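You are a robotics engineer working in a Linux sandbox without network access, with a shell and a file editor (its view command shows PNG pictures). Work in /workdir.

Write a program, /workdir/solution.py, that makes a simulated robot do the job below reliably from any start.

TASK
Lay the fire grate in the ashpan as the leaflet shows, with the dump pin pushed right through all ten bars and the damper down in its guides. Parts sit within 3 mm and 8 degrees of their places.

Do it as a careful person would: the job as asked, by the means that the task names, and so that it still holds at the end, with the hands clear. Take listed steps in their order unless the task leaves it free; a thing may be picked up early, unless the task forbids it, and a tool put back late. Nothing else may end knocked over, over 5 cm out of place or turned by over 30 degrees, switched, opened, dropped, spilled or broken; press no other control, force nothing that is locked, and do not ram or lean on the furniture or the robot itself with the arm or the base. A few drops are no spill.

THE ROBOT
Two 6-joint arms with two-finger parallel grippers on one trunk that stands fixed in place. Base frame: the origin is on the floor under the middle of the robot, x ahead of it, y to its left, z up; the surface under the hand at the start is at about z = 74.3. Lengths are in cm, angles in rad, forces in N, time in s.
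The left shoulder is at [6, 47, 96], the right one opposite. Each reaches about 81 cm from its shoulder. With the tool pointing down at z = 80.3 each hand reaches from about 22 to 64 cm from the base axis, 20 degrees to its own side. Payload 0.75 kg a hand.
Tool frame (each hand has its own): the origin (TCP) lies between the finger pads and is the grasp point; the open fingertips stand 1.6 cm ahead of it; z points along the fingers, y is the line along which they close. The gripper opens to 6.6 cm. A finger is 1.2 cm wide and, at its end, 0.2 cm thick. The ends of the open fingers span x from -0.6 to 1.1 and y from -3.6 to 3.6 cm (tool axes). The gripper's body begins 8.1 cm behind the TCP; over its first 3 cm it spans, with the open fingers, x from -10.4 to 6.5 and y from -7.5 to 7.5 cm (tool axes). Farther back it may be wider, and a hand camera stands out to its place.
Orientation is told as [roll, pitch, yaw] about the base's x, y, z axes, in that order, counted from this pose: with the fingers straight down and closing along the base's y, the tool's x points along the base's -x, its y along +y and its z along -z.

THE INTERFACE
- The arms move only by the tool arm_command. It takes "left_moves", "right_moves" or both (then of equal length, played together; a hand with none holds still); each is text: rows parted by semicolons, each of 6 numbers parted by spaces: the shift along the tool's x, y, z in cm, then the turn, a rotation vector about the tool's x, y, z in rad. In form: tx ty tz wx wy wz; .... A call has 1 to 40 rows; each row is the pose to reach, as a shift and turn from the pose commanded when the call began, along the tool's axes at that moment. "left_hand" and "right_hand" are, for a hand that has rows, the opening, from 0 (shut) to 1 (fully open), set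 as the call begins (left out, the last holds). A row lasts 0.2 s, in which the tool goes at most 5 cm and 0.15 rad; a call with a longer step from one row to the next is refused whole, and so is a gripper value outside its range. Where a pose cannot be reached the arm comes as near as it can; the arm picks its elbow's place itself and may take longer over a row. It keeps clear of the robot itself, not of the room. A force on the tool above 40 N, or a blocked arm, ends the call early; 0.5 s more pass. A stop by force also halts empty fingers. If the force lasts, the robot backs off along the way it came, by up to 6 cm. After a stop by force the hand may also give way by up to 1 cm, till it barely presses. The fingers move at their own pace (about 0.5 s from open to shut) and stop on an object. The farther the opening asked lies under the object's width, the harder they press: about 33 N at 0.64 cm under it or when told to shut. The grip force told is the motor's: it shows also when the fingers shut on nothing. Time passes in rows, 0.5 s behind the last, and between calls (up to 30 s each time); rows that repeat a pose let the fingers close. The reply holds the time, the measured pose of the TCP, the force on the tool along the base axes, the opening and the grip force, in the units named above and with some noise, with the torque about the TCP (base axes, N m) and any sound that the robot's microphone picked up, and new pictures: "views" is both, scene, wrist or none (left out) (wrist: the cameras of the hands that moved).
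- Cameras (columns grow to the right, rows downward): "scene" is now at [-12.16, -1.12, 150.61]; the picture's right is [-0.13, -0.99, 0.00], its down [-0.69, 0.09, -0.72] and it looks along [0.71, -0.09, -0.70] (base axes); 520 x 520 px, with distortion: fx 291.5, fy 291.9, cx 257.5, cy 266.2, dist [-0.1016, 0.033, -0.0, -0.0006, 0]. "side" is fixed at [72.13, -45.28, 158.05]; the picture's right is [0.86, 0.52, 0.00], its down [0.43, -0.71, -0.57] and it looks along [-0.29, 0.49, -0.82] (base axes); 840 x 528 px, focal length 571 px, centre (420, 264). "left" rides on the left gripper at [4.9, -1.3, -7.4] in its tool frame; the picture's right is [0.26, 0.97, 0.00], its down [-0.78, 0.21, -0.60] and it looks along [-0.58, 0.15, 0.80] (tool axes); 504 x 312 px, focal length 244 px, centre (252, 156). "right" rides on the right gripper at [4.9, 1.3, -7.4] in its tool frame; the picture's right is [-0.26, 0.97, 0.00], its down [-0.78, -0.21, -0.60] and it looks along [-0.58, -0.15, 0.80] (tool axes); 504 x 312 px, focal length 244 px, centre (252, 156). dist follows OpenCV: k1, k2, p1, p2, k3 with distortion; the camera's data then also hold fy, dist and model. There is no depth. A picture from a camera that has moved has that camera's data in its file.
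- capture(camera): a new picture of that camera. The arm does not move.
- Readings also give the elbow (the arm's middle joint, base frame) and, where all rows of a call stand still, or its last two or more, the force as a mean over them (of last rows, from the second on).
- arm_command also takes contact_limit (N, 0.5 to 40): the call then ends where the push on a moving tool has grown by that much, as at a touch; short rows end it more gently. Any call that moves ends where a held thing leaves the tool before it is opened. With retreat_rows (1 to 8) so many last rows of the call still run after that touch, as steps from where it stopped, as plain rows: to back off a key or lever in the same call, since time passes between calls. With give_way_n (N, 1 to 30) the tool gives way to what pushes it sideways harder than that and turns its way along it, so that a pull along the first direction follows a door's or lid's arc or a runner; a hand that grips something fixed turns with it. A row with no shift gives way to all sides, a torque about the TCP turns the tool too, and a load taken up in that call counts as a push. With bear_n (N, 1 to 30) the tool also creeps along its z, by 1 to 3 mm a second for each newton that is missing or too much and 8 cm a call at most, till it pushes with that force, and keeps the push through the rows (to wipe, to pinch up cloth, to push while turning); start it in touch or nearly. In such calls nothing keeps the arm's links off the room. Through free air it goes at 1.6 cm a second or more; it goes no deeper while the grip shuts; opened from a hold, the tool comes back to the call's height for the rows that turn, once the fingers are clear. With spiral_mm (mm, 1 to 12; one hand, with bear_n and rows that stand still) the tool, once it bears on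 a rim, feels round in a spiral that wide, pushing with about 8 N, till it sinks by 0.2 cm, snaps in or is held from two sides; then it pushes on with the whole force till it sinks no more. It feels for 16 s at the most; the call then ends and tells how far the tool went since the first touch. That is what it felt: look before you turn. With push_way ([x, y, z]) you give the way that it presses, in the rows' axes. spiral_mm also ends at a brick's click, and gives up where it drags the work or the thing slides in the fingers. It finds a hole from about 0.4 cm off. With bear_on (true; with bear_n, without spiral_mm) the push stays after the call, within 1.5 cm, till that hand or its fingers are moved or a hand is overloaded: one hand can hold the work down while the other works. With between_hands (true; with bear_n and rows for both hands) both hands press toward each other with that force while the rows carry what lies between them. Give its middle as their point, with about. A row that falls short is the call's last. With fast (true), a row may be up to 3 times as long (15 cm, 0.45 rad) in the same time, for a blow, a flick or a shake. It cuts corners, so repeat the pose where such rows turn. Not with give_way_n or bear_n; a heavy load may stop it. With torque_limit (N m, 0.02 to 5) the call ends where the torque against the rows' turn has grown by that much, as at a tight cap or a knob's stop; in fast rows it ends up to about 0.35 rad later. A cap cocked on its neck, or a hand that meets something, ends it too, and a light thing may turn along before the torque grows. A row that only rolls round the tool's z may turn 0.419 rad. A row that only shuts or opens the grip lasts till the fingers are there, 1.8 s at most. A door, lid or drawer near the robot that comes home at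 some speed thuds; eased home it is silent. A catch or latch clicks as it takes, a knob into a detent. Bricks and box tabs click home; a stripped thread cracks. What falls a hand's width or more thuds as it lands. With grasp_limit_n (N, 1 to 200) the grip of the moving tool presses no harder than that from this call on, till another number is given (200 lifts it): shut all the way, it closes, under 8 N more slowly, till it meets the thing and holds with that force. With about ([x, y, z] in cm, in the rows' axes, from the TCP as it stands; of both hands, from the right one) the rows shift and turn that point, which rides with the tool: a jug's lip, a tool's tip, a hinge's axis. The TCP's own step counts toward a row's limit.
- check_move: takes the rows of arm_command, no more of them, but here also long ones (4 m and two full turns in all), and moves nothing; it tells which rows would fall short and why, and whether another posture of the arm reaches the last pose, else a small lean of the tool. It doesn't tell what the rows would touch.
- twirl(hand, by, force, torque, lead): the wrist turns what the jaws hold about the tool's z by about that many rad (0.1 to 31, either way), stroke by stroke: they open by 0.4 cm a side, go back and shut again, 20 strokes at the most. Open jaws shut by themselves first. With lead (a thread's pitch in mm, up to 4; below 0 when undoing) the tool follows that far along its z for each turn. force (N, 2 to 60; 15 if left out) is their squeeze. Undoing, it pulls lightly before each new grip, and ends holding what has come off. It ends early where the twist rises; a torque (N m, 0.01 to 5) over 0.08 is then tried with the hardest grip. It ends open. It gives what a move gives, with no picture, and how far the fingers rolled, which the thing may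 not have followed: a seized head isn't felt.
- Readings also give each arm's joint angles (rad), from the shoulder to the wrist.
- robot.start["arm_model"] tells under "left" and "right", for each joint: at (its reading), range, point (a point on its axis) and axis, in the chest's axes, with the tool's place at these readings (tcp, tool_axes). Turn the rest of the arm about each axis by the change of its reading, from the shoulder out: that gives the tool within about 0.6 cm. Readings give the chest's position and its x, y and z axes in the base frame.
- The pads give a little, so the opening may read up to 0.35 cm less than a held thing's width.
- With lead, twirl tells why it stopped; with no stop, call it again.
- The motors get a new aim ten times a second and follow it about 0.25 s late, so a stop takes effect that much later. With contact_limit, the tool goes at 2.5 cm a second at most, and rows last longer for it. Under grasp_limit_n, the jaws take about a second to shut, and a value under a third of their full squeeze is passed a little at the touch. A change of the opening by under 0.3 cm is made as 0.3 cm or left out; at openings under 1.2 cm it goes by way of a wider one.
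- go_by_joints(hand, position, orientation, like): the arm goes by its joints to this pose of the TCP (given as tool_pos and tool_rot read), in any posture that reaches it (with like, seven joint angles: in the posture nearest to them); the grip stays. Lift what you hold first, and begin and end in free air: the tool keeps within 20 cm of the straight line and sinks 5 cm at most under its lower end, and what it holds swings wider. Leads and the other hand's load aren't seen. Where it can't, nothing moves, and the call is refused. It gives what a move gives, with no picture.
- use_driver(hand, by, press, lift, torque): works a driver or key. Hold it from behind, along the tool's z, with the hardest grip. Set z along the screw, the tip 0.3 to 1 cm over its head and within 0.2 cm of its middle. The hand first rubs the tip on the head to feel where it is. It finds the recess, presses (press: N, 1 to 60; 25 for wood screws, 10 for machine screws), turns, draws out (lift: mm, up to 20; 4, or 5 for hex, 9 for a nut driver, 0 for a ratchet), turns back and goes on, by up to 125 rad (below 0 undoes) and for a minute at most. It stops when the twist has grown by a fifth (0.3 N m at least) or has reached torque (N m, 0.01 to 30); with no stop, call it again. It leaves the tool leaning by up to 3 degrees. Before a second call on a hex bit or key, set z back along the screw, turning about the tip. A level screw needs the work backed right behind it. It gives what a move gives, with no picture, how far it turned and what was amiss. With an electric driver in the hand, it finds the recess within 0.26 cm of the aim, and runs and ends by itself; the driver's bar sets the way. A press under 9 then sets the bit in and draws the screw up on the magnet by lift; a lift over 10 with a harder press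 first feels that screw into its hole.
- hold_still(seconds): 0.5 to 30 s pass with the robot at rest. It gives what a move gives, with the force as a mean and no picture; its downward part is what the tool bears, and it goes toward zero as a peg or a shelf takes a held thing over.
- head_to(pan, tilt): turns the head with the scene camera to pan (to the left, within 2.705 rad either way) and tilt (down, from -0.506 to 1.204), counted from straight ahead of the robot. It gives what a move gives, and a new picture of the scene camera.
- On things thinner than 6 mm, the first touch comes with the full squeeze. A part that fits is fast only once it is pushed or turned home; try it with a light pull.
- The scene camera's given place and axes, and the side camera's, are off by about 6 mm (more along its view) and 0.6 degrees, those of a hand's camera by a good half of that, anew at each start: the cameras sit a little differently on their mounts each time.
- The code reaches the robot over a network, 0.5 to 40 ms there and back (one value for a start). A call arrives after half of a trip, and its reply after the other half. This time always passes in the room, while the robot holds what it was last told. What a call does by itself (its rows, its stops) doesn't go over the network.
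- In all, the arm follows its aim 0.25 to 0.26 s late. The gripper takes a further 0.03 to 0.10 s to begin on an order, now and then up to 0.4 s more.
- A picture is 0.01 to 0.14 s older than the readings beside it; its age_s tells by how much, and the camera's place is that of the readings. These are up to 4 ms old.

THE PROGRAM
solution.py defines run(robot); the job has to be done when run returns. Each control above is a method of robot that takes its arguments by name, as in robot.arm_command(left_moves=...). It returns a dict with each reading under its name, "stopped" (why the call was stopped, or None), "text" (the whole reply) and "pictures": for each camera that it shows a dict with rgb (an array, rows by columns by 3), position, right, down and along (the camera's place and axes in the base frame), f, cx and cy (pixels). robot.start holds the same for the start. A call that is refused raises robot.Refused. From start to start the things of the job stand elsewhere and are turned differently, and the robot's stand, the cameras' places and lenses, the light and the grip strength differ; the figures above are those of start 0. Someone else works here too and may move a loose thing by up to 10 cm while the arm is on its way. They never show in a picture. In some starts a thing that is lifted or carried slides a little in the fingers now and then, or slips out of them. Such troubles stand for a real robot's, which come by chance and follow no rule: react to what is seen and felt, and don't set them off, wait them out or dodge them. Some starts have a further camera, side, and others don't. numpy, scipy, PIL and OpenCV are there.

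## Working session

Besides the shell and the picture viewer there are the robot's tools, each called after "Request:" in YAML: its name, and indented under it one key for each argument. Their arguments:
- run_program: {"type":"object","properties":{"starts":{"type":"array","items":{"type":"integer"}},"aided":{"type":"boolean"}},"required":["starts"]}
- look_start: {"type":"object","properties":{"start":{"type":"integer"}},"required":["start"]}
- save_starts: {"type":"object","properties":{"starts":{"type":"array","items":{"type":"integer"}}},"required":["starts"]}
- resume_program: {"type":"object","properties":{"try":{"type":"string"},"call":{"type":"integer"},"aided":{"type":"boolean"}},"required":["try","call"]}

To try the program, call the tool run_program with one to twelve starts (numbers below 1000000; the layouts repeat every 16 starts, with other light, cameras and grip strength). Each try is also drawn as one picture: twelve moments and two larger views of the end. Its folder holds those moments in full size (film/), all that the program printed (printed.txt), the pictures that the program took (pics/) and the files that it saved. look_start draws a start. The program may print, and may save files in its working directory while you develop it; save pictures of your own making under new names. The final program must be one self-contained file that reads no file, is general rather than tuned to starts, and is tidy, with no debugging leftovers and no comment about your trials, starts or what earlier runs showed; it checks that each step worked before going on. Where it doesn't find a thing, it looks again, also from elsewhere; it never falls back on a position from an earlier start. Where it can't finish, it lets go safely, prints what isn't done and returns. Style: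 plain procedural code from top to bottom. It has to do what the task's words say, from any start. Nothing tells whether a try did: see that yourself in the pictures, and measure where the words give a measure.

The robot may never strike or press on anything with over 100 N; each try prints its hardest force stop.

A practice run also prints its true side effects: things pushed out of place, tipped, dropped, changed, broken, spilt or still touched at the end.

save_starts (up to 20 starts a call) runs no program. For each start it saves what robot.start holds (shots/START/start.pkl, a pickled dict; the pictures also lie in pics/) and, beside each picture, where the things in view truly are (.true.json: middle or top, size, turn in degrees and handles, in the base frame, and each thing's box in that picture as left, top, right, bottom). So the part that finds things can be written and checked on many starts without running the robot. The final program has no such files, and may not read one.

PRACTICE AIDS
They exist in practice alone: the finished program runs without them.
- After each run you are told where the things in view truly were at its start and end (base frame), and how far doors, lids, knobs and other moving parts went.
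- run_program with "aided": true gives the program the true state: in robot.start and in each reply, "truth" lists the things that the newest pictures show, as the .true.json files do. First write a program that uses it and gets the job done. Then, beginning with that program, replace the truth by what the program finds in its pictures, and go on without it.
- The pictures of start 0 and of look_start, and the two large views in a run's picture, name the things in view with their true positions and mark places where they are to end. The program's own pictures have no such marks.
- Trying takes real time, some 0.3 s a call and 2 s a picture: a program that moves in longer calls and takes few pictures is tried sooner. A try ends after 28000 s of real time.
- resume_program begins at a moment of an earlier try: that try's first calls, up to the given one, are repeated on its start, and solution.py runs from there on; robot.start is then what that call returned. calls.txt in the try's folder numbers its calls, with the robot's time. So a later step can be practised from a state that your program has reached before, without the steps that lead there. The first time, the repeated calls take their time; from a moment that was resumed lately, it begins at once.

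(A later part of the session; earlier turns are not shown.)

View /workdir/tmp/m.png

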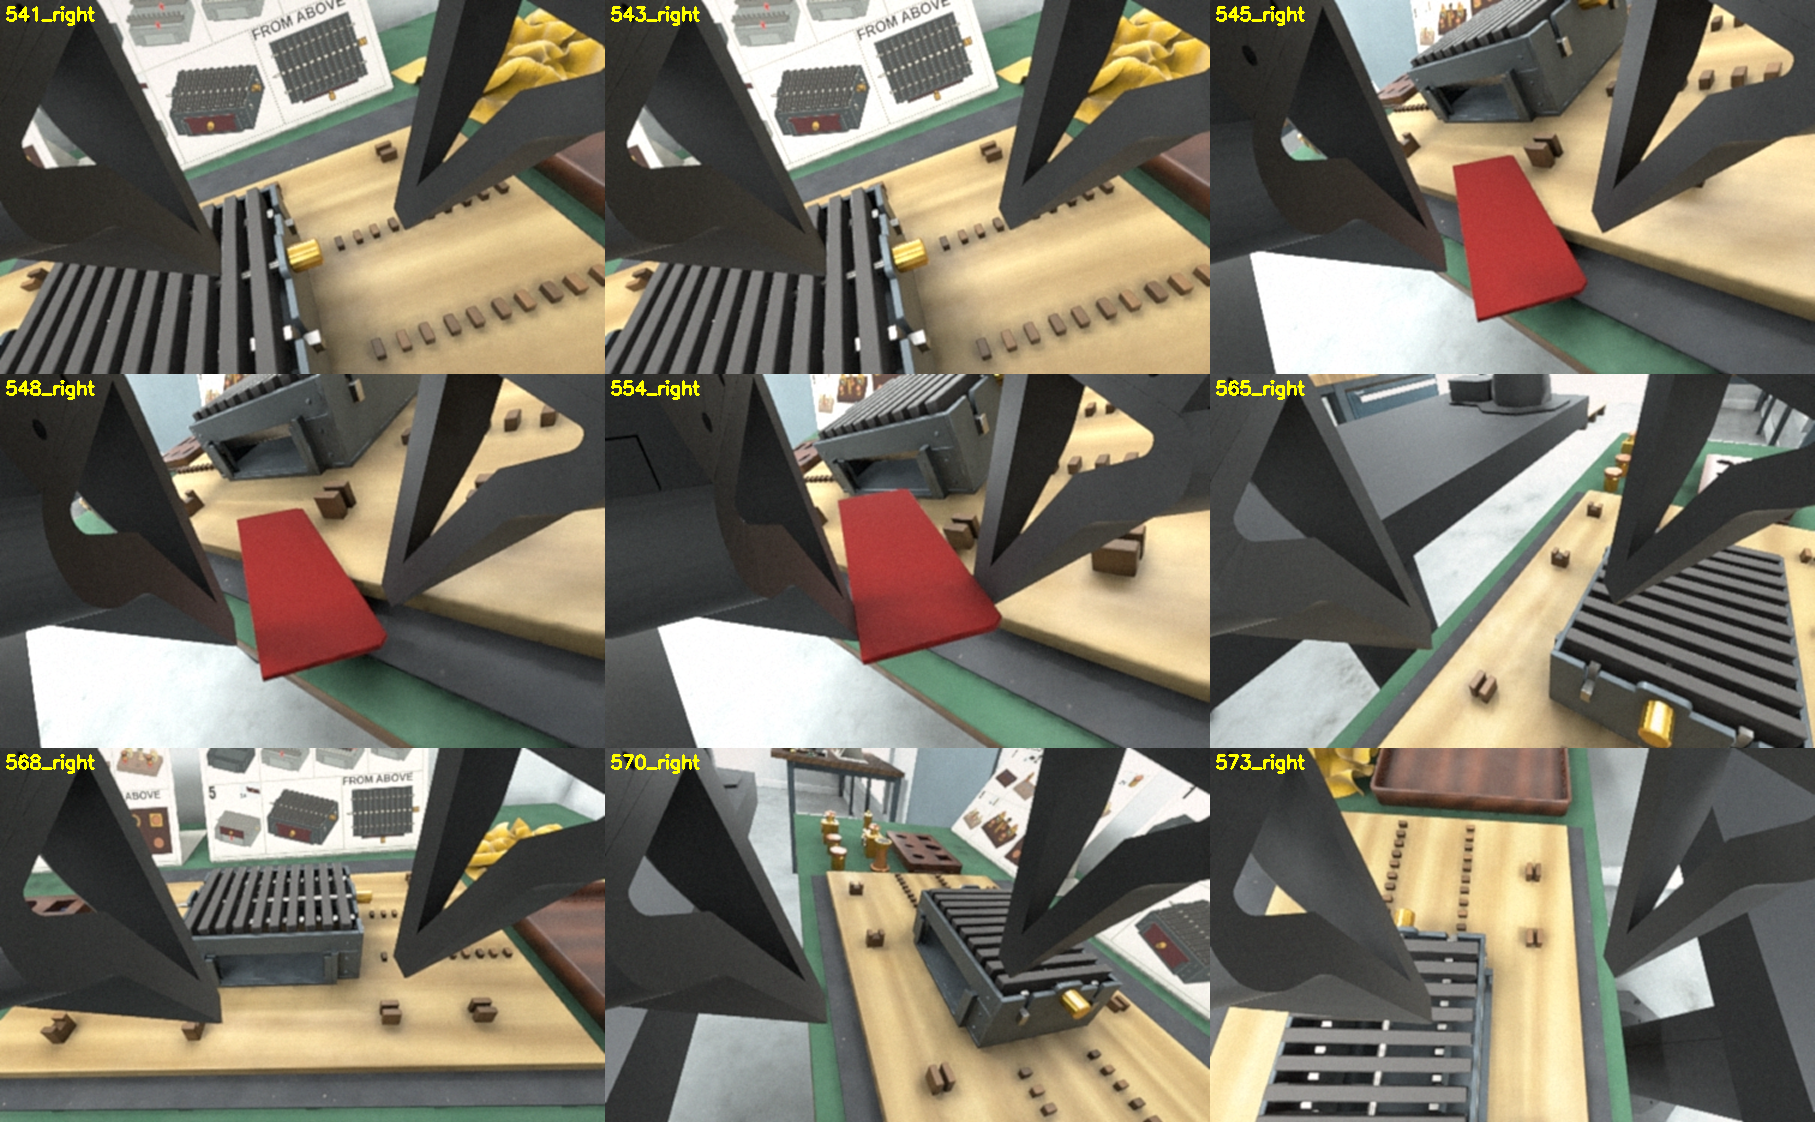

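```bash
cd /workdir && cat > solution.py <<'E'
def run(robot):
    print(robot.start["text"][:1500])
    for name in ("right", "left"):
        r = robot.capture(camera=name)
        print([(t["name"], t["centre"], t.get("yaw"), t.get("tilt")) for t in r.get("truth", []) if "damper" in t["name"]])
E
```

```text
(no output)
```

Request:
resume_program:
  try: "050_start105"
  call: 509
  aided: true

```text
start 105: the program ran to its end; ended at 972 s after 2 calls; force stops 0; side effects: grate damper is still touched; picture: runs/051_start105/film.png
truly, at the start (base frame, cm): notched bearer middle [58.5, 13.5, 77.4], turned -90.0 degrees; notched bearer middle [58.5, -13.5, 77.4], turned -90.0 degrees; fire bar middle [46.0, 12.8, 76.7], turned -90.0 degrees; fire bar middle [46.0, 15.7, 76.7], turned -90.0 degrees; fire bar middle [46.0, 18.6, 76.7], turned -90.0 degrees; fire bar middle [46.0, 21.5, 76.7], turned -90.0 degrees; fire bar middle [46.0, 24.4, 76.7], turned -90.0 degrees; fire bar middle [46.0, -12.8, 76.7], turned -90.0 degrees; fire bar middle [46.0, -15.7, 76.7], turned -90.0 degrees; fire bar middle [46.0, -18.6, 76.7], turned -90.0 degrees; fire bar middle [46.0, -21.5, 76.7], turned -90.0 degrees; fire bar middle [46.0, -24.4, 76.7], turned -90.0 degrees; damper middle [29.1, -11.4, 75.4], turned -125.0 degrees; dump pin middle [33.4, 13.5, 77.2], turned 0.0 degrees; grease cup middle [32.5, 31.5, 75.8], turned -90.0 degrees; safety valve middle [40.5, 31.5, 76.9], turned -90.0 degrees
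truly, at the end (base frame, cm): notched bearer middle [50.0, 0.0, 79.6], turned -90.0 degrees; notched bearer middle [42.0, 0.0, 79.6], turned -90.0 degrees; fire bar middle [45.9, -7.5, 81.3], turned 90.0 degrees; fire bar middle [45.9, 0.8, 81.3], turned -90.0 degrees; fire bar middle [46.1, 2.5, 81.3], turned -90.0 degrees; fire bar middle [46.0, 4.2, 81.3], turned -90.0 degrees; fire bar middle [46.0, 5.8, 81.3], turned -90.0 degrees; fire bar middle [46.0, -0.8, 81.3], turned -90.0 degrees; fire bar middle [46.0, -2.4, 81.3], turned -90.0 degrees; fire bar middle [45.9, -4.1, 81.3], turned -90.0 degrees; fire bar middle [46.0, -5.8, 81.3], turned -90.0 degrees; fire bar middle [45.9, 7.5, 81.3], turned -90.0 degrees; damper middle [29.3, -11.3, 79.4], turned -124.0 degrees; dump pin middle [46.0, 0.1, 81.2], turned 0.0 degrees; ashpan middle [45.6, 0.0, 79.0], turned -90.0 degrees; grate kit board middle [46.0, 0.0, 75.9], turned -90.0 degrees
t: 972.3
left_tool_pos: [27.01, 40.05, 102.27]
left_tool_rot: [0.004, -0.011, 0.002]
left_wrist_force: [11.4, -5.6, 3.1]
left_mean force: [11.75, -4.98, 3.8]
left_ft_torque: [-0.07, -0.49, 0.03]
left_opening: 6.6
left_finger_force: 0.0
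left_joint angles: [0.325, -0.456, 0.0, 2.138, -0.005, 1.452, 0.326]
left_elbow: [-1.39, 49.49, 125.61]
right_tool_pos: [27.43, -15.24, 81.24]
right_tool_rot: [0.379, -0.319, 0.852]
right_wrist_force: [1.6, 1.8, -9.2]
right_mean force: [1.99, 2.48, -8.9]
right_ft_torque: [0.02, -0.14, -0.13]
right_opening: 4.35
right_finger_force: 28.4
right_joint angles: [0.771, 0.295, 0.0, 2.208, 0.892, 0.527, -0.904]
right_elbow: [16.31, -36.92, 123.01]
left joints allow a turn about the tool's z of: [3.316, -2.618]
chest position: [-0.03, -0.01, 96.0]
chest axes: [[1.0, 0.0, 0.0], [0.0, 1.0, 0.0], [0.0, 0.0, 1.0]]
head pan, tilt: [0.0, 0.901]
[('damper', [29.3, -11.3, 79.4], -124.0, 70)]
[('damper', [29.3, -11.3, 79.4], -124.0, 70)]
```

Request:
resume_program:
  try: "050_start105"
  call: 510
  aided: true

```text
start 105: the program ran to its end; ended at 975 s after 2 calls; force stops 0; side effects: grate damper on the floor; picture: runs/052_start105/film.png
truly, at the start (base frame, cm): notched bearer middle [58.5, 13.5, 77.4], turned -90.0 degrees; notched bearer middle [58.5, -13.5, 77.4], turned -90.0 degrees; fire bar middle [46.0, 12.8, 76.7], turned -90.0 degrees; fire bar middle [46.0, 15.7, 76.7], turned -90.0 degrees; fire bar middle [46.0, 18.6, 76.7], turned -90.0 degrees; fire bar middle [46.0, 21.5, 76.7], turned -90.0 degrees; fire bar middle [46.0, 24.4, 76.7], turned -90.0 degrees; fire bar middle [46.0, -12.8, 76.7], turned -90.0 degrees; fire bar middle [46.0, -15.7, 76.7], turned -90.0 degrees; fire bar middle [46.0, -18.6, 76.7], turned -90.0 degrees; fire bar middle [46.0, -21.5, 76.7], turned -90.0 degrees; fire bar middle [46.0, -24.4, 76.7], turned -90.0 degrees; damper middle [29.1, -11.4, 75.4], turned -125.0 degrees; dump pin middle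 [33.4, 13.5, 77.2], turned 0.0 degrees; grease cup middle [32.5, 31.5, 75.8], turned -90.0 degrees; safety valve middle [40.5, 31.5, 76.9], turned -90.0 degrees
truly, at the end (base frame, cm): notched bearer middle [50.0, 0.0, 79.6], turned -90.0 degrees; notched bearer middle [42.0, 0.0, 79.6], turned -90.0 degrees; fire bar middle [45.9, -7.5, 81.3], turned 90.0 degrees; fire bar middle [45.9, 0.8, 81.3], turned -90.0 degrees; fire bar middle [46.1, 2.5, 81.3], turned -90.0 degrees; fire bar middle [46.0, 4.2, 81.3], turned -90.0 degrees; fire bar middle [46.0, 5.8, 81.3], turned -90.0 degrees; fire bar middle [46.0, -0.8, 81.3], turned -90.0 degrees; fire bar middle [46.0, -2.4, 81.3], turned -90.0 degrees; fire bar middle [45.9, -4.1, 81.3], turned -90.0 degrees; fire bar middle [46.0, -5.8, 81.3], turned -90.0 degrees; fire bar middle [45.9, 7.5, 81.3], turned -90.0 degrees; damper middle [16.5, -23.8, 1.3], turned 78.0 degrees; dump pin middle [46.0, 0.1, 81.2], turned 0.0 degrees; ashpan middle [45.6, 0.0, 79.0], turned -90.0 degrees; grate kit board middle [46.0, 0.0, 75.9], turned -90.0 degrees
t: 974.6
left_tool_pos: [26.97, 40.1, 102.22]
left_tool_rot: [0.004, -0.009, 0.002]
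left_wrist_force: [1.0, -2.1, 0.3]
left_ft_torque: [0.16, 0.15, 0.01]
left_opening: 6.6
left_finger_force: 0.0
left_joint angles: [0.323, -0.456, 0.0, 2.14, -0.005, 1.452, 0.325]
left_elbow: [-1.51, 49.51, 125.6]
right_tool_pos: [32.3, -7.95, 86.45]
right_tool_rot: [0.642, -0.442, 0.511]
right_wrist_force: [4.4, 3.9, 0.1]
right_ft_torque: [0.0, 0.13, 0.25]
right_opening: 0.0
right_finger_force: 20.6
right_joint angles: [0.768, 0.333, 0.0, 2.035, 1.257, 0.545, -0.942]
right_elbow: [17.09, -36.3, 122.42]
right joints allow a turn about the tool's z of: [4.014, -2.094]
chest position: [-0.03, -0.01, 96.0]
chest axes: [[1.0, 0.0, 0.0], [0.0, 1.0, 0.0], [0.0, 0.0, 1.0]]
head pan, tilt: [0.0, 0.901]
heard: thud, thud
stopped in row 6 (right hand): the held thing left the tool; the commanded pose is now the measured one
[('damper', [16.5, -23.8, 1.3], 79.0, 89)]
[('damper', [16.5, -23.8, 1.4], 78.0, 87)]
```

```bash
cd /workdir && cp tmp/final_050.py solution.py; md5sum solution.py
```

```text
082884aaea53e404b4f778d195e21335  solution.py
```

```bash
cd /workdir && cat > solution.py <<'E'
import numpy as np
from scipy.spatial.transform import Rotation
def run(robot):
    def axes(rot): return Rotation.from_euler("xyz", rot).as_matrix() @ np.diag([-1.0, 1, -1])
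    A = axes(robot.start["right_tool_rot"]); B = axes([0.642, -0.442, 0.511])
    shift = np.array([32.3, -7.95, 86.45]) - robot.start["right_tool_pos"]
    w = Rotation.from_matrix(B @ A.T).as_rotvec()
    R = A
    for k in range(10):
        s, t = R.T @ shift / 8, R.T @ w / 8
        rows = "; ".join(" ".join(f"{v:.4f}" for v in np.r_[s, t] * f) for f in (0.25, 0.5, 0.75, 1, 1))
        r = robot.arm_command(right_moves=rows)
        R = Rotation.from_rotvec(w / 8).as_matrix() @ R
        c = robot.capture(camera="right")
        D = [(t["centre"], t.get("yaw"), t.get("tilt")) for t in c.get("truth", []) if "damper" in t["name"]]
        print(k, r["t"], r["right_tool_pos"], r["right_opening"], r["right_finger_force"], r["stopped"], D)
        if r["stopped"]: break
E
```

```text
(no output)
```

Request:
resume_program:
  try: "050_start105"
  call: 509
  aided: true

```text
start 105: the program ran to its end; ended at 979 s after 8 calls; force stops 0; side effects: grate damper on the floor; picture: runs/053_start105/film.png
truly, at the start (base frame, cm): notched bearer middle [58.5, 13.5, 77.4], turned -90.0 degrees; notched bearer middle [58.5, -13.5, 77.4], turned -90.0 degrees; fire bar middle [46.0, 12.8, 76.7], turned -90.0 degrees; fire bar middle [46.0, 15.7, 76.7], turned -90.0 degrees; fire bar middle [46.0, 18.6, 76.7], turned -90.0 degrees; fire bar middle [46.0, 21.5, 76.7], turned -90.0 degrees; fire bar middle [46.0, 24.4, 76.7], turned -90.0 degrees; fire bar middle [46.0, -12.8, 76.7], turned -90.0 degrees; fire bar middle [46.0, -15.7, 76.7], turned -90.0 degrees; fire bar middle [46.0, -18.6, 76.7], turned -90.0 degrees; fire bar middle [46.0, -21.5, 76.7], turned -90.0 degrees; fire bar middle [46.0, -24.4, 76.7], turned -90.0 degrees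; damper middle [29.1, -11.4, 75.4], turned -125.0 degrees; dump pin middle [33.4, 13.5, 77.2], turned 0.0 degrees; grease cup middle [32.5, 31.5, 75.8], turned -90.0 degrees; safety valve middle [40.5, 31.5, 76.9], turned -90.0 degrees
truly, at the end (base frame, cm): notched bearer middle [50.0, 0.0, 79.6], turned -90.0 degrees; notched bearer middle [42.0, 0.0, 79.6], turned -90.0 degrees; fire bar middle [45.9, -7.5, 81.3], turned 90.0 degrees; fire bar middle [45.9, 0.8, 81.3], turned -90.0 degrees; fire bar middle [46.1, 2.5, 81.3], turned -90.0 degrees; fire bar middle [46.0, 4.2, 81.3], turned -90.0 degrees; fire bar middle [46.0, 5.8, 81.3], turned -90.0 degrees; fire bar middle [46.0, -0.8, 81.3], turned -90.0 degrees; fire bar middle [46.0, -2.4, 81.3], turned -90.0 degrees; fire bar middle [45.9, -4.1, 81.3], turned -90.0 degrees; fire bar middle [46.0, -5.8, 81.3], turned -90.0 degrees; fire bar middle [45.9, 7.5, 81.3], turned -90.0 degrees; damper middle [13.9, -27.6, 3.6], turned 10.0 degrees; dump pin middle [46.0, 0.1, 81.2], turned 0.0 degrees; ashpan middle [45.6, 0.0, 79.0], turned -90.0 degrees; grate kit board middle [46.0, 0.0, 75.9], turned -90.0 degrees
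0 973.8 [27.81, -14.49, 81.77] 4.35 27.8 None [([29.8, -10.6, 80.0], -126.0, 68)]
1 975.4 [28.49, -13.57, 82.58] 4.35 28.3 None [([30.5, -9.6, 80.9], -128.0, 67)]
2 976.9 [29.18, -12.66, 83.41] 4.35 27.9 None [([31.3, -8.8, 81.9], -130.0, 66)]
3 979.1 [29.88, -11.6, 84.29] 0.0 22.3 stopped in row 5 (right hand): the held thing left the tool; the commanded pose is now the measured one [([13.9, -27.6, 3.4], 10.0, 89)]
```

```bash
cd /workdir && cp solution.py tmp/probe1.py; cp tmp/final_050.py solution.py; md5sum solution.py
```

```text
082884aaea53e404b4f778d195e21335  solution.py
```

View /workdir/runs/050_start108/film.png

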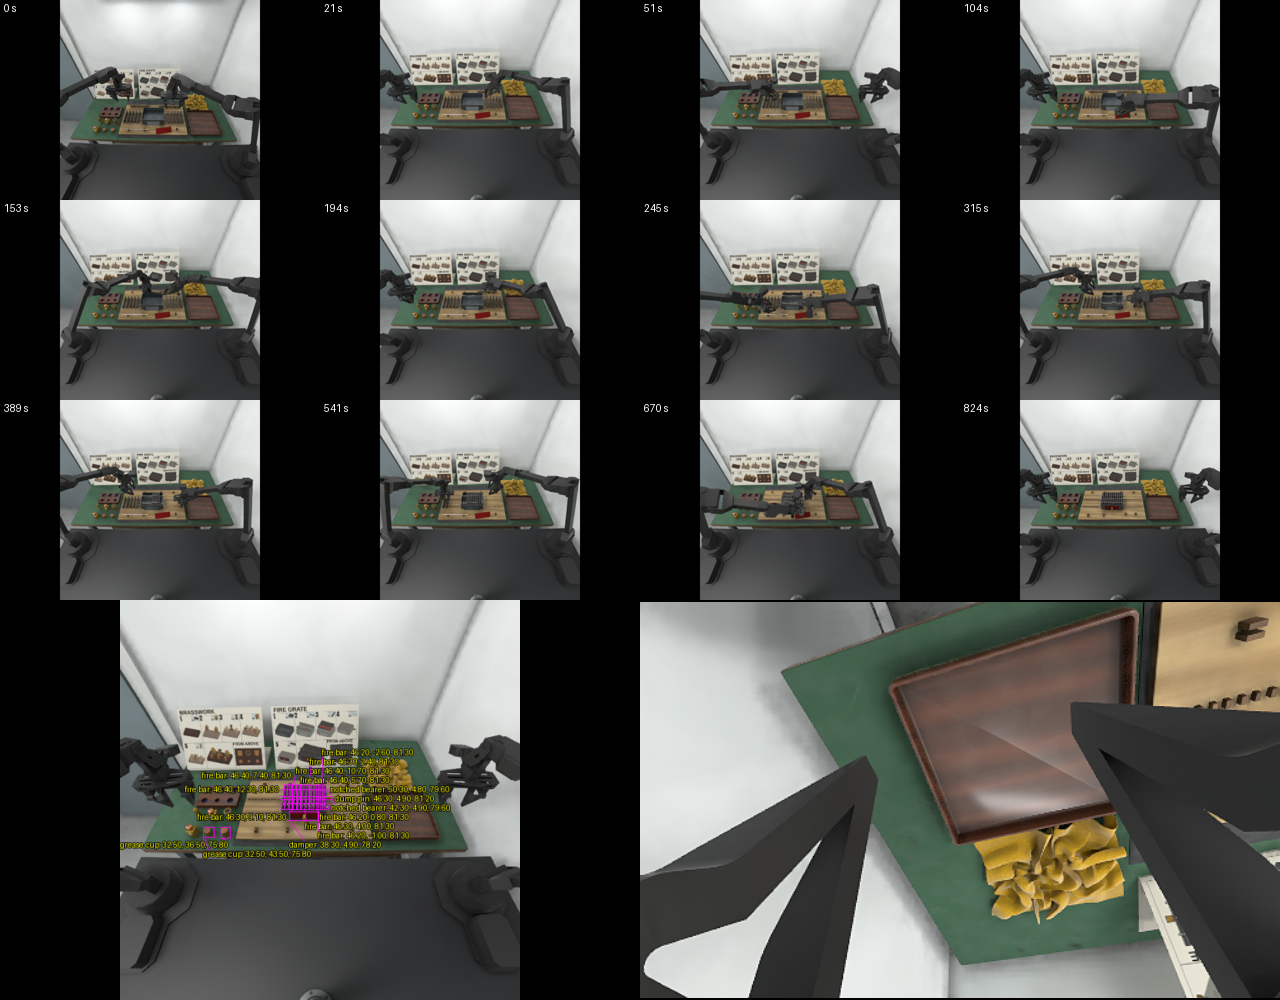

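Request:
run_program:
  starts: [110,111,112,113,114,117,118,119,120,121,122,123]

```text
start 110: the program ran to its end; ended at 752 s after 503 calls; force stops 0; side effects: none; picture: runs/054_start110/film.png
truly, at the start (base frame, cm): notched bearer middle [58.5, 13.5, 77.4], turned -90.0 degrees; notched bearer middle [58.5, -13.5, 77.4], turned -90.0 degrees; fire bar middle [46.0, 12.8, 76.7], turned -90.0 degrees; fire bar middle [46.0, 15.7, 76.7], turned -90.0 degrees; fire bar middle [46.0, 18.6, 76.7], turned -90.0 degrees; fire bar middle [46.0, 21.5, 76.7], turned -90.0 degrees; fire bar middle [46.0, 24.4, 76.7], turned -90.0 degrees; fire bar middle [43.2, -11.2, 76.7], turned 92.0 degrees; fire bar middle [46.0, -15.7, 76.7], turned -90.0 degrees; fire bar middle [46.0, -18.6, 76.7], turned -90.0 degrees; fire bar middle [46.0, -21.5, 76.7], turned -90.0 degrees; fire bar middle [46.0, -24.4, 76.7], turned -90.0 degrees; damper middle [33.4, -15.0, 77.7], turned -90.0 degrees; dump pin middle [33.4, 13.5, 77.2], turned 0.0 degrees; safety valve middle [40.5, 31.5, 76.9], turned -90.0 degrees; grease cup middle [32.5, 31.5, 75.8], turned -90.0 degrees
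truly, at the end (base frame, cm): notched bearer middle [42.1, 0.0, 79.6], turned -90.0 degrees; notched bearer middle [50.1, 0.1, 79.6], turned -90.0 degrees; fire bar middle [46.2, 0.9, 81.3], turned -89.0 degrees; fire bar middle [46.1, 2.5, 81.3], turned -89.0 degrees; fire bar middle [46.2, 4.2, 81.3], turned -89.0 degrees; fire bar middle [46.0, 5.9, 81.3], turned -89.0 degrees; fire bar middle [46.2, 7.6, 81.3], turned -89.0 degrees; fire bar middle [46.2, -0.8, 81.3], turned 91.0 degrees; fire bar middle [46.2, -2.5, 81.3], turned -89.0 degrees; fire bar middle [46.2, -4.1, 81.3], turned -89.0 degrees; fire bar middle [46.2, -5.7, 81.3], turned -89.0 degrees; fire bar middle [46.1, -7.4, 81.3], turned -89.0 degrees; damper middle [38.1, 0.1, 78.2], turned -90.0 degrees; dump pin middle [46.1, 0.2, 81.2], turned -180.0 degrees; engine lamp middle [32.3, 45.0, 77.3], turned -90.0 degrees; grease cup middle [32.5, 38.5, 75.8], turned -90.0 degrees
The grate is laid, the pin pushed through and the damper down.

start 111: the program ran to its end; ended at 699 s after 456 calls; force stops 0; side effects: none; picture: runs/054_start111/film.png
truly, at the start (base frame, cm): notched bearer middle [58.5, 18.5, 77.4], turned -90.0 degrees; notched bearer middle [58.5, -8.5, 77.4], turned -90.0 degrees; fire bar middle [46.0, 17.8, 76.7], turned -90.0 degrees; fire bar middle [46.0, 20.7, 76.7], turned -90.0 degrees; fire bar middle [46.0, 23.6, 76.7], turned -90.0 degrees; fire bar middle [46.0, 26.5, 76.7], turned -90.0 degrees; fire bar middle [46.0, 29.4, 76.7], turned -90.0 degrees; fire bar middle [46.0, -7.8, 76.7], turned -90.0 degrees; fire bar middle [46.0, -10.7, 76.7], turned -90.0 degrees; fire bar middle [46.0, -13.6, 76.7], turned -90.0 degrees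; fire bar middle [46.0, -16.5, 76.7], turned -90.0 degrees; fire bar middle [46.0, -19.4, 76.7], turned -90.0 degrees; damper middle [33.6, -2.7, 77.7], turned -92.0 degrees; dump pin middle [33.4, 18.5, 77.2], turned 0.0 degrees; ashpan middle [45.6, 5.0, 79.0], turned -90.0 degrees; grate kit board middle [46.0, 5.0, 75.9], turned -90.0 degrees
truly, at the end (base frame, cm): notched bearer middle [50.0, 5.1, 79.6], turned -90.0 degrees; notched bearer middle [42.0, 5.1, 79.6], turned -90.0 degrees; fire bar middle [46.1, 5.9, 81.3], turned -90.0 degrees; fire bar middle [46.0, 7.6, 81.3], turned -90.0 degrees; fire bar middle [45.9, 9.3, 81.3], turned -90.0 degrees; fire bar middle [45.9, 10.9, 81.3], turned -90.0 degrees; fire bar middle [46.0, 12.5, 81.3], turned -90.0 degrees; fire bar middle [45.9, 4.2, 81.3], turned -90.0 degrees; fire bar middle [46.1, 2.6, 81.3], turned -90.0 degrees; fire bar middle [46.0, 1.0, 81.3], turned -90.0 degrees; fire bar middle [46.0, -0.7, 81.3], turned -90.0 degrees; fire bar middle [46.0, -2.4, 81.3], turned -90.0 degrees; damper middle [38.0, 5.1, 78.2], turned -90.0 degrees; dump pin middle [46.0, 5.1, 81.2], turned 1.0 degrees; grease cup middle [32.5, 36.5, 75.8], turned -90.0 degrees; grease cup middle [32.5, 43.5, 75.8], turned -90.0 degrees
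The grate is laid, the pin pushed through and the damper down.

start 112: the program ran to its end; ended at 728 s after 455 calls; force stops 0; side effects: none; picture: runs/054_start112/film.png
truly, at the start (base frame, cm): notched bearer middle [58.5, 13.5, 77.4], turned -90.0 degrees; notched bearer middle [58.5, -13.5, 77.4], turned -90.0 degrees; fire bar middle [46.0, 12.8, 76.7], turned -90.0 degrees; fire bar middle [46.0, 15.7, 76.7], turned -90.0 degrees; fire bar middle [46.0, 18.6, 76.7], turned -90.0 degrees; fire bar middle [46.0, 21.5, 76.7], turned -90.0 degrees; fire bar middle [46.0, 24.4, 76.7], turned -90.0 degrees; fire bar middle [46.0, -12.8, 76.7], turned -90.0 degrees; fire bar middle [46.0, -15.7, 76.7], turned -90.0 degrees; fire bar middle [46.0, -18.6, 76.7], turned -90.0 degrees; fire bar middle [46.0, -21.5, 76.7], turned -90.0 degrees; fire bar middle [46.0, -24.4, 76.7], turned -90.0 degrees; damper middle [32.9, -10.9, 77.4], turned 52.0 degrees; dump pin middle [33.4, 13.5, 77.2], turned 0.0 degrees; safety valve middle [40.5, 31.5, 76.9], turned -90.0 degrees; grease cup middle [32.5, 31.5, 75.8], turned -90.0 degrees
truly, at the end (base frame, cm): notched bearer middle [50.2, 0.0, 79.6], turned -91.0 degrees; notched bearer middle [42.2, 0.0, 79.6], turned -90.0 degrees; fire bar middle [46.2, 0.8, 81.3], turned -90.0 degrees; fire bar middle [46.2, 2.5, 81.3], turned -90.0 degrees; fire bar middle [46.2, 4.1, 81.3], turned -90.0 degrees; fire bar middle [46.2, 5.8, 81.3], turned -90.0 degrees; fire bar middle [46.2, 7.5, 81.3], turned -90.0 degrees; fire bar middle [46.2, -0.8, 81.3], turned -90.0 degrees; fire bar middle [46.1, -2.5, 81.3], turned -90.0 degrees; fire bar middle [46.1, -4.1, 81.3], turned -90.0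 degrees; fire bar middle [46.2, -5.8, 81.3], turned -90.0 degrees; fire bar middle [46.1, -7.5, 81.3], turned -90.0 degrees; damper middle [38.2, 0.1, 78.2], turned -91.0 degrees; dump pin middle [46.1, 0.1, 81.2], turned 0.0 degrees; engine lamp middle [32.3, 45.0, 77.3], turned -90.0 degrees; grease cup middle [32.5, 38.5, 75.8], turned -90.0 degrees
The grate is laid, the pin pushed through and the damper down.

start 113: the program ran to its end; ended at 795 s after 495 calls; force stops 0; side effects: none; picture: runs/054_start113/film.png
truly, at the start (base frame, cm): notched bearer middle [58.5, 13.5, 77.4], turned -90.0 degrees; notched bearer middle [58.5, -13.5, 77.4], turned -90.0 degrees; fire bar middle [46.0, 12.8, 76.7], turned -90.0 degrees; fire bar middle [46.0, 15.7, 76.7], turned -90.0 degrees; fire bar middle [46.0, 18.6, 76.7], turned -90.0 degrees; fire bar middle [46.0, 21.5, 76.7], turned -90.0 degrees; fire bar middle [46.0, 24.4, 76.7], turned -90.0 degrees; fire bar middle [46.0, -12.8, 76.7], turned -90.0 degrees; fire bar middle [46.0, -15.7, 76.7], turned -90.0 degrees; fire bar middle [46.0, -18.6, 76.7], turned -90.0 degrees; fire bar middle [46.0, -21.5, 76.7], turned -90.0 degrees; fire bar middle [46.0, -24.4, 76.7], turned -90.0 degrees; damper middle [30.8, -11.3, 76.0], turned 93.0 degrees; dump pin middle [33.4, 13.5, 77.2], turned 0.0 degrees; ashpan middle [45.6, 0.0, 79.0], turned -90.0 degrees; grate kit board middle [46.0, 0.0, 75.9], turned -90.0 degrees
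truly, at the end (base frame, cm): notched bearer middle [50.1, 0.0, 79.6], turned -91.0 degrees; notched bearer middle [42.0, 0.0, 79.6], turned -91.0 degrees; fire bar middle [46.0, 0.8, 81.3], turned -91.0 degrees; fire bar middle [46.0, 2.5, 81.3], turned -91.0 degrees; fire bar middle [46.1, 4.1, 81.3], turned -91.0 degrees; fire bar middle [46.0, 5.9, 81.3], turned -91.0 degrees; fire bar middle [46.2, 7.5, 81.3], turned -91.0 degrees; fire bar middle [46.1, -0.8, 81.3], turned -91.0 degrees; fire bar middle [45.9, -2.5, 81.3], turned -91.0 degrees; fire bar middle [45.9, -4.2, 81.3], turned -91.0 degrees; fire bar middle [45.9, -5.8, 81.3], turned -91.0 degrees; fire bar middle [45.9, -7.4, 81.3], turned -91.0 degrees; damper middle [38.0, 0.0, 78.2], turned -90.0 degrees; dump pin middle [46.1, 0.1, 81.2], turned 179.0 degrees; engine lamp middle [32.3, 45.0, 77.3], turned -90.0 degrees; grease cup middle [32.5, 38.5, 75.8], turned -90.0 degrees
The grate is laid, the pin pushed through and the damper down.

start 114: the program ran to its end; ended at 786 s after 496 calls; force stops 0; side effects: none; picture: runs/054_start114/film.png
truly, at the start (base frame, cm): notched bearer middle [58.5, 8.5, 77.4], turned -90.0 degrees; notched bearer middle [58.5, -18.5, 77.4], turned -90.0 degrees; fire bar middle [46.0, 7.8, 76.7], turned -90.0 degrees; fire bar middle [46.0, 10.7, 76.7], turned -90.0 degrees; fire bar middle [46.0, 13.6, 76.7], turned -90.0 degrees; fire bar middle [46.0, 16.5, 76.7], turned -90.0 degrees; fire bar middle [46.0, 19.4, 76.7], turned -90.0 degrees; fire bar middle [46.0, -17.8, 76.7], turned -90.0 degrees; fire bar middle [46.0, -20.7, 76.7], turned -90.0 degrees; fire bar middle [46.0, -23.6, 76.7], turned -90.0 degrees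; fire bar middle [46.0, -26.5, 76.7], turned -90.0 degrees; fire bar middle [46.0, -29.4, 76.7], turned -90.0 degrees; damper middle [27.9, -19.4, 75.7], turned -40.0 degrees; dump pin middle [33.4, 8.5, 77.2], turned 0.0 degrees; ashpan middle [45.6, -5.0, 79.0], turned -90.0 degrees; grease cup middle [32.5, 26.5, 75.8], turned -90.0 degrees
truly, at the end (base frame, cm): notched bearer middle [42.0, -5.1, 79.6], turned -90.0 degrees; notched bearer middle [50.1, -5.0, 79.6], turned -90.0 degrees; fire bar middle [46.0, -4.2, 81.3], turned -90.0 degrees; fire bar middle [46.1, -2.5, 81.3], turned -90.0 degrees; fire bar middle [46.1, -0.9, 81.3], turned -90.0 degrees; fire bar middle [46.0, 0.7, 81.3], turned -90.0 degrees; fire bar middle [46.0, 2.4, 81.3], turned -90.0 degrees; fire bar middle [46.0, -5.9, 81.3], turned -90.0 degrees; fire bar middle [46.0, -7.5, 81.3], turned -90.0 degrees; fire bar middle [46.0, -9.2, 81.3], turned -90.0 degrees; fire bar middle [46.0, -10.9, 81.3], turned -90.0 degrees; fire bar middle [46.0, -12.5, 81.3], turned -90.0 degrees; damper middle [38.0, -5.0, 78.2], turned -90.0 degrees; dump pin middle [46.1, -4.9, 81.2], turned -180.0 degrees; engine lamp middle [32.3, 40.0, 77.3], turned -90.0 degrees; grease cup middle [32.5, 33.5, 75.8], turned -90.0 degrees
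The grate is laid, the pin pushed through and the damper down.

start 117: the program ran to its end; ended at 703 s after 449 calls; force stops 0; side effects: none; picture: runs/054_start117/film.png
truly, at the start (base frame, cm): notched bearer middle [58.5, 13.5, 77.4], turned -90.0 degrees; notched bearer middle [58.5, -13.5, 77.4], turned -90.0 degrees; fire bar middle [46.0, 12.8, 76.7], turned -90.0 degrees; fire bar middle [46.0, 15.7, 76.7], turned -90.0 degrees; fire bar middle [46.0, 18.6, 76.7], turned -90.0 degrees; fire bar middle [46.0, 21.5, 76.7], turned -90.0 degrees; fire bar middle [46.0, 24.4, 76.7], turned -90.0 degrees; fire bar middle [46.0, -12.8, 76.7], turned -90.0 degrees; fire bar middle [46.0, -15.7, 76.7], turned -90.0 degrees; fire bar middle [46.0, -18.6, 76.7], turned -90.0 degrees; fire bar middle [46.0, -21.5, 76.7], turned -90.0 degrees; fire bar middle [46.0, -24.4, 76.7], turned -90.0 degrees; damper middle [32.7, -12.3, 77.3], turned 97.0 degrees; dump pin middle [33.4, 13.5, 77.2], turned 0.0 degrees; ashpan middle [45.6, 0.0, 79.0], turned -90.0 degrees; grate kit board middle [46.0, 0.0, 75.9], turned -90.0 degrees
truly, at the end (base frame, cm): notched bearer middle [50.1, 0.1, 79.6], turned -90.0 degrees; notched bearer middle [42.1, 0.1, 79.6], turned -90.0 degrees; fire bar middle [46.2, 0.9, 81.3], turned -90.0 degrees; fire bar middle [46.2, 2.5, 81.3], turned -90.0 degrees; fire bar middle [46.1, 4.2, 81.3], turned -90.0 degrees; fire bar middle [46.2, 5.9, 81.3], turned -90.0 degrees; fire bar middle [46.1, 7.6, 81.3], turned -90.0 degrees; fire bar middle [46.1, -0.8, 81.3], turned -90.0 degrees; fire bar middle [46.1, -2.4, 81.3], turned -90.0 degrees; fire bar middle [46.1, -4.1, 81.3], turned -90.0 degrees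; fire bar middle [46.0, -5.8, 81.3], turned -90.0 degrees; fire bar middle [46.0, -7.4, 81.3], turned -90.0 degrees; damper middle [38.1, 0.1, 78.2], turned -90.0 degrees; dump pin middle [46.2, 0.1, 81.2], turned 180.0 degrees; engine lamp middle [32.3, 45.0, 77.3], turned -90.0 degrees; grease cup middle [32.5, 38.5, 75.8], turned -90.0 degrees
The grate is laid, the pin pushed through and the damper down.

start 118: the program ran to its end; ended at 1584 s after 776 calls; force stops 0; side effects: none; picture: runs/054_start118/film.png
truly, at the start (base frame, cm): notched bearer middle [58.5, 8.5, 77.4], turned -90.0 degrees; notched bearer middle [58.5, -18.5, 77.4], turned -90.0 degrees; fire bar middle [46.0, 7.8, 76.7], turned -90.0 degrees; fire bar middle [46.0, 10.7, 76.7], turned -90.0 degrees; fire bar middle [46.0, 13.6, 76.7], turned -90.0 degrees; fire bar middle [46.0, 16.5, 76.7], turned -90.0 degrees; fire bar middle [46.0, 19.4, 76.7], turned -90.0 degrees; fire bar middle [46.0, -17.8, 76.7], turned -90.0 degrees; fire bar middle [46.0, -20.7, 76.7], turned -90.0 degrees; fire bar middle [46.0, -23.6, 76.7], turned -90.0 degrees; fire bar middle [46.0, -26.5, 76.7], turned -90.0 degrees; fire bar middle [46.0, -29.4, 76.7], turned -90.0 degrees; damper middle [30.6, -15.3, 76.2], turned 120.0 degrees; dump pin middle [33.4, 8.5, 77.2], turned 0.0 degrees; grease cup middle [32.5, 26.5, 75.8], turned -90.0 degrees; ashpan middle [45.6, -5.0, 79.0], turned -90.0 degrees
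truly, at the end (base frame, cm): notched bearer middle [42.1, -5.0, 79.6], turned -90.0 degrees; notched bearer middle [50.1, -5.0, 79.6], turned -90.0 degrees; fire bar middle [46.1, -4.2, 81.3], turned -90.0 degrees; fire bar middle [46.0, -0.9, 81.3], turned -90.0 degrees; fire bar middle [46.1, -2.5, 81.3], turned -90.0 degrees; fire bar middle [46.1, 0.8, 81.3], turned -90.0 degrees; fire bar middle [46.0, 2.5, 81.3], turned -90.0 degrees; fire bar middle [46.0, -5.8, 81.3], turned -90.0 degrees; fire bar middle [46.1, -7.5, 81.3], turned -90.0 degrees; fire bar middle [46.0, -9.1, 81.3], turned -90.0 degrees; fire bar middle [46.0, -12.5, 81.3], turned -90.0 degrees; fire bar middle [46.1, -10.8, 81.3], turned -90.0 degrees; damper middle [38.0, -5.1, 78.2], turned -90.0 degrees; dump pin middle [46.1, -4.9, 81.2], turned -180.0 degrees; engine lamp middle [32.3, 40.0, 77.3], turned -90.0 degrees; grease cup middle [32.5, 33.5, 75.8], turned -90.0 degrees
The grate is laid, the pin pushed through and the damper down.

start 119: the program ran to its end; ended at 1668 s after 692 calls; force stops 2, the hardest at 40 N; side effects: none; picture: runs/054_start119/film.png
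truly, at the start (base frame, cm): notched bearer middle [58.5, 18.5, 77.4], turned -90.0 degrees; notched bearer middle [58.5, -8.5, 77.4], turned -90.0 degrees; fire bar middle [46.0, 17.8, 76.7], turned -90.0 degrees; fire bar middle [46.0, 20.7, 76.7], turned -90.0 degrees; fire bar middle [46.0, 23.6, 76.7], turned -90.0 degrees; fire bar middle [46.0, 26.5, 76.7], turned -90.0 degrees; fire bar middle [46.0, 29.4, 76.7], turned -90.0 degrees; fire bar middle [46.0, -7.8, 76.7], turned -90.0 degrees; fire bar middle [46.0, -10.7, 76.7], turned -90.0 degrees; fire bar middle [46.0, -13.6, 76.7], turned -90.0 degrees; fire bar middle [46.0, -16.5, 76.7], turned -90.0 degrees; fire bar middle [46.0, -19.4, 76.7], turned -90.0 degrees; damper middle [32.4, -3.1, 76.3], turned 58.0 degrees; dump pin middle [33.4, 18.5, 77.2], turned 0.0 degrees; ashpan middle [45.6, 5.0, 79.0], turned -90.0 degrees; grate kit board middle [46.0, 5.0, 75.9], turned -90.0 degrees
truly, at the end (base frame, cm): notched bearer middle [50.3, 4.8, 79.6], turned -91.0 degrees; notched bearer middle [42.3, 5.0, 79.6], turned -91.0 degrees; fire bar middle [46.4, 5.7, 81.3], turned -91.0 degrees; fire bar middle [46.4, 7.4, 81.3], turned -91.0 degrees; fire bar middle [46.2, 9.0, 81.3], turned -91.0 degrees; fire bar middle [53.2, 27.8, 76.4], turned 171.0 degrees; fire bar middle [46.4, 10.7, 81.3], turned -91.0 degrees; fire bar middle [46.4, 4.1, 81.3], turned -91.0 degrees; fire bar middle [46.1, 2.4, 81.3], turned -91.0 degrees; fire bar middle [46.2, 0.7, 81.3], turned -91.0 degrees; fire bar middle [46.2, -0.9, 81.3], turned -91.0 degrees; fire bar middle [46.0, -2.6, 81.3], turned -91.0 degrees; damper middle [32.5, -3.2, 76.3], turned 58.0 degrees; dump pin middle [33.5, 18.5, 77.2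], turned 0.0 degrees; grease cup middle [32.5, 36.5, 75.8], turned -90.0 degrees; grease cup middle [32.5, 43.5, 75.8], turned -90.0 degrees
Not done, still to be put in: bar x 1, pin x 1, damper x 1

start 120: the program ran to its end; ended at 739 s after 466 calls; force stops 0; side effects: none; picture: runs/054_start120/film.png
truly, at the start (base frame, cm): notched bearer middle [58.5, 8.5, 77.4], turned -90.0 degrees; notched bearer middle [58.5, -18.5, 77.4], turned -90.0 degrees; fire bar middle [46.0, 7.8, 76.7], turned -90.0 degrees; fire bar middle [46.0, 10.7, 76.7], turned -90.0 degrees; fire bar middle [46.0, 13.6, 76.7], turned -90.0 degrees; fire bar middle [46.0, 16.5, 76.7], turned -90.0 degrees; fire bar middle [46.0, 19.4, 76.7], turned -90.0 degrees; fire bar middle [46.0, -17.8, 76.7], turned -90.0 degrees; fire bar middle [46.0, -20.7, 76.7], turned -90.0 degrees; fire bar middle [46.0, -23.6, 76.7], turned -90.0 degrees; fire bar middle [46.0, -26.5, 76.7], turned -90.0 degrees; fire bar middle [52.8, -31.2, 76.7], turned -82.0 degrees; damper middle [33.4, -20.0, 77.7], turned -90.0 degrees; dump pin middle [33.4, 8.5, 77.2], turned 0.0 degrees; ashpan middle [45.6, -5.0, 79.0], turned -90.0 degrees; grate kit board middle [46.0, -5.0, 75.9], turned -90.0 degrees
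truly, at the end (base frame, cm): notched bearer middle [42.0, -5.0, 79.6], turned -90.0 degrees; notched bearer middle [50.1, -4.9, 79.6], turned -90.0 degrees; fire bar middle [46.0, -4.1, 81.3], turned -90.0 degrees; fire bar middle [45.9, -2.4, 81.3], turned -90.0 degrees; fire bar middle [46.0, -0.8, 81.3], turned -90.0 degrees; fire bar middle [46.1, 0.9, 81.3], turned -90.0 degrees; fire bar middle [45.9, 2.6, 81.3], turned -90.0 degrees; fire bar middle [46.1, -5.7, 81.3], turned -90.0 degrees; fire bar middle [46.0, -7.4, 81.3], turned -89.0 degrees; fire bar middle [46.1, -9.1, 81.3], turned -90.0 degrees; fire bar middle [46.0, -10.7, 81.3], turned -90.0 degrees; fire bar middle [46.0, -12.4, 81.3], turned -90.0 degrees; damper middle [38.0, -5.0, 78.2], turned -90.0 degrees; dump pin middle [46.1, -4.8, 81.2], turned -180.0 degrees; engine lamp middle [32.3, 40.0, 77.3], turned -90.0 degrees; grease cup middle [32.5, 33.5, 75.8], turned -90.0 degrees
The grate is laid, the pin pushed through and the damper down.

start 121: the program ran to its end; ended at 827 s after 486 calls; force stops 1, the hardest at 40 N; side effects: none; picture: runs/054_start121/film.png
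truly, at the start (base frame, cm): notched bearer middle [58.5, 13.5, 77.4], turned -90.0 degrees; notched bearer middle [58.5, -13.5, 77.4], turned -90.0 degrees; fire bar middle [46.0, 12.8, 76.7], turned -90.0 degrees; fire bar middle [46.0, 15.7, 76.7], turned -90.0 degrees; fire bar middle [46.0, 18.6, 76.7], turned -90.0 degrees; fire bar middle [46.0, 21.5, 76.7], turned -90.0 degrees; fire bar middle [46.0, 24.4, 76.7], turned -90.0 degrees; fire bar middle [46.0, -12.8, 76.7], turned -90.0 degrees; fire bar middle [46.0, -15.7, 76.7], turned -90.0 degrees; fire bar middle [46.0, -18.6, 76.7], turned -90.0 degrees; fire bar middle [46.0, -21.5, 76.7], turned -90.0 degrees; fire bar middle [46.0, -24.4, 76.7], turned -90.0 degrees; damper middle [29.1, -11.4, 75.4], turned -125.0 degrees; dump pin middle [33.4, 13.5, 77.2], turned 0.0 degrees; ashpan middle [45.6, 0.0, 79.0], turned -90.0 degrees; grate kit board middle [46.0, 0.0, 75.9], turned -90.0 degrees
truly, at the end (base frame, cm): notched bearer middle [42.0, 0.0, 79.6], turned -90.0 degrees; notched bearer middle [50.0, 0.0, 79.6], turned -90.0 degrees; fire bar middle [46.1, 0.8, 81.3], turned -90.0 degrees; fire bar middle [45.9, 2.5, 81.3], turned -90.0 degrees; fire bar middle [46.1, 4.1, 81.3], turned -90.0 degrees; fire bar middle [45.9, 5.8, 81.3], turned -90.0 degrees; fire bar middle [46.0, 7.4, 81.3], turned -90.0 degrees; fire bar middle [46.1, -0.9, 81.3], turned -90.0 degrees; fire bar middle [46.0, -2.5, 81.3], turned -90.0 degrees; fire bar middle [46.0, -4.1, 81.3], turned -90.0 degrees; fire bar middle [46.1, -5.8, 81.3], turned -90.0 degrees; fire bar middle [46.1, -7.5, 81.3], turned -90.0 degrees; damper middle [38.1, -0.1, 78.2], turned -90.0 degrees; dump pin middle [46.1, 0.1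, 81.2], turned 1.0 degrees; engine lamp middle [32.3, 45.0, 77.3], turned -90.0 degrees; grease cup middle [32.5, 38.5, 75.8], turned -90.0 degrees
The grate is laid, the pin pushed through and the damper down.

start 122: the program ran to its end; ended at 735 s after 489 calls; force stops 0; side effects: none; picture: runs/054_start122/film.png
truly, at the start (base frame, cm): notched bearer middle [58.5, 8.5, 77.4], turned -90.0 degrees; notched bearer middle [58.5, -18.5, 77.4], turned -90.0 degrees; fire bar middle [46.0, 7.8, 76.7], turned -90.0 degrees; fire bar middle [46.0, 10.7, 76.7], turned -90.0 degrees; fire bar middle [46.0, 13.6, 76.7], turned -90.0 degrees; fire bar middle [46.0, 16.5, 76.7], turned -90.0 degrees; fire bar middle [46.0, 19.4, 76.7], turned -90.0 degrees; fire bar middle [46.0, -17.8, 76.7], turned -90.0 degrees; fire bar middle [46.0, -20.7, 76.7], turned -90.0 degrees; fire bar middle [46.0, -23.6, 76.7], turned -90.0 degrees; fire bar middle [46.0, -26.5, 76.7], turned -90.0 degrees; fire bar middle [46.0, -29.4, 76.7], turned -90.0 degrees; damper middle [33.4, -20.0, 77.7], turned -90.0 degrees; dump pin middle [33.4, 8.5, 77.2], turned 0.0 degrees; grease cup middle [32.5, 26.5, 75.8], turned -90.0 degrees; safety valve middle [40.5, 26.5, 76.9], turned -90.0 degrees
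truly, at the end (base frame, cm): notched bearer middle [42.0, -5.0, 79.6], turned -90.0 degrees; notched bearer middle [50.1, -4.9, 79.6], turned -90.0 degrees; fire bar middle [46.0, -4.1, 81.3], turned -90.0 degrees; fire bar middle [46.0, -2.5, 81.3], turned -90.0 degrees; fire bar middle [46.0, -0.8, 81.3], turned -90.0 degrees; fire bar middle [46.1, 0.9, 81.3], turned -90.0 degrees; fire bar middle [46.1, 2.5, 81.3], turned -90.0 degrees; fire bar middle [46.2, -5.8, 81.3], turned -90.0 degrees; fire bar middle [46.0, -7.5, 81.3], turned -90.0 degrees; fire bar middle [46.1, -9.1, 81.3], turned -90.0 degrees; fire bar middle [46.0, -10.7, 81.3], turned -90.0 degrees; fire bar middle [46.0, -12.4, 81.3], turned -90.0 degrees; damper middle [38.0, -4.9, 78.2], turned -90.0 degrees; dump pin middle [46.2, -4.9, 81.2], turned 180.0 degrees; engine lamp middle [32.3, 40.0, 77.3], turned -90.0 degrees; grease cup middle [32.5, 33.5, 75.8], turned -90.0 degrees
The grate is laid, the pin pushed through and the damper down.

start 123: the program ran to its end; ended at 770 s after 485 calls; force stops 0; side effects: none; picture: runs/054_start123/film.png
truly, at the start (base frame, cm): notched bearer middle [63.5, 8.5, 77.4], turned -90.0 degrees; notched bearer middle [63.5, -18.5, 77.4], turned -90.0 degrees; fire bar middle [51.0, 7.8, 76.7], turned -90.0 degrees; fire bar middle [51.0, 10.7, 76.7], turned -90.0 degrees; fire bar middle [51.0, 13.6, 76.7], turned -90.0 degrees; fire bar middle [51.0, 16.5, 76.7], turned -90.0 degrees; fire bar middle [51.0, 19.4, 76.7], turned -90.0 degrees; fire bar middle [51.0, -17.8, 76.7], turned -90.0 degrees; fire bar middle [51.0, -20.7, 76.7], turned -90.0 degrees; fire bar middle [51.0, -23.6, 76.7], turned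 -90.0 degrees; fire bar middle [51.0, -26.5, 76.7], turned -90.0 degrees; fire bar middle [51.0, -29.4, 76.7], turned -90.0 degrees; damper middle [34.8, -12.5, 75.4], turned -79.0 degrees; dump pin middle [38.4, 8.5, 77.2], turned 0.0 degrees; grease cup middle [37.5, 26.5, 75.8], turned -90.0 degrees; safety valve middle [45.5, 26.5, 76.9], turned -90.0 degrees
truly, at the end (base frame, cm): notched bearer middle [47.0, -5.1, 79.6], turned -90.0 degrees; notched bearer middle [55.0, -5.0, 79.6], turned -90.0 degrees; fire bar middle [51.1, -4.2, 81.3], turned -90.0 degrees; fire bar middle [51.0, -2.6, 81.3], turned -90.0 degrees; fire bar middle [51.0, -0.9, 81.3], turned -90.0 degrees; fire bar middle [51.0, 0.8, 81.3], turned -90.0 degrees; fire bar middle [50.9, 2.4, 81.3], turned -90.0 degrees; fire bar middle [51.0, -5.9, 81.3], turned -90.0 degrees; fire bar middle [51.1, -7.5, 81.3], turned -90.0 degrees; fire bar middle [51.0, -9.2, 81.3], turned -90.0 degrees; fire bar middle [51.0, -10.8, 81.3], turned -90.0 degrees; fire bar middle [51.0, -12.5, 81.3], turned -90.0 degrees; damper middle [43.0, -5.1, 78.2], turned -90.0 degrees; dump pin middle [51.0, -4.9, 81.2], turned 1.0 degrees; engine lamp middle [37.3, 40.0, 77.3], turned -90.0 degrees; grease cup middle [37.5, 33.5, 75.8], turned -90.0 degrees
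The grate is laid, the pin pushed through and the damper down.
```

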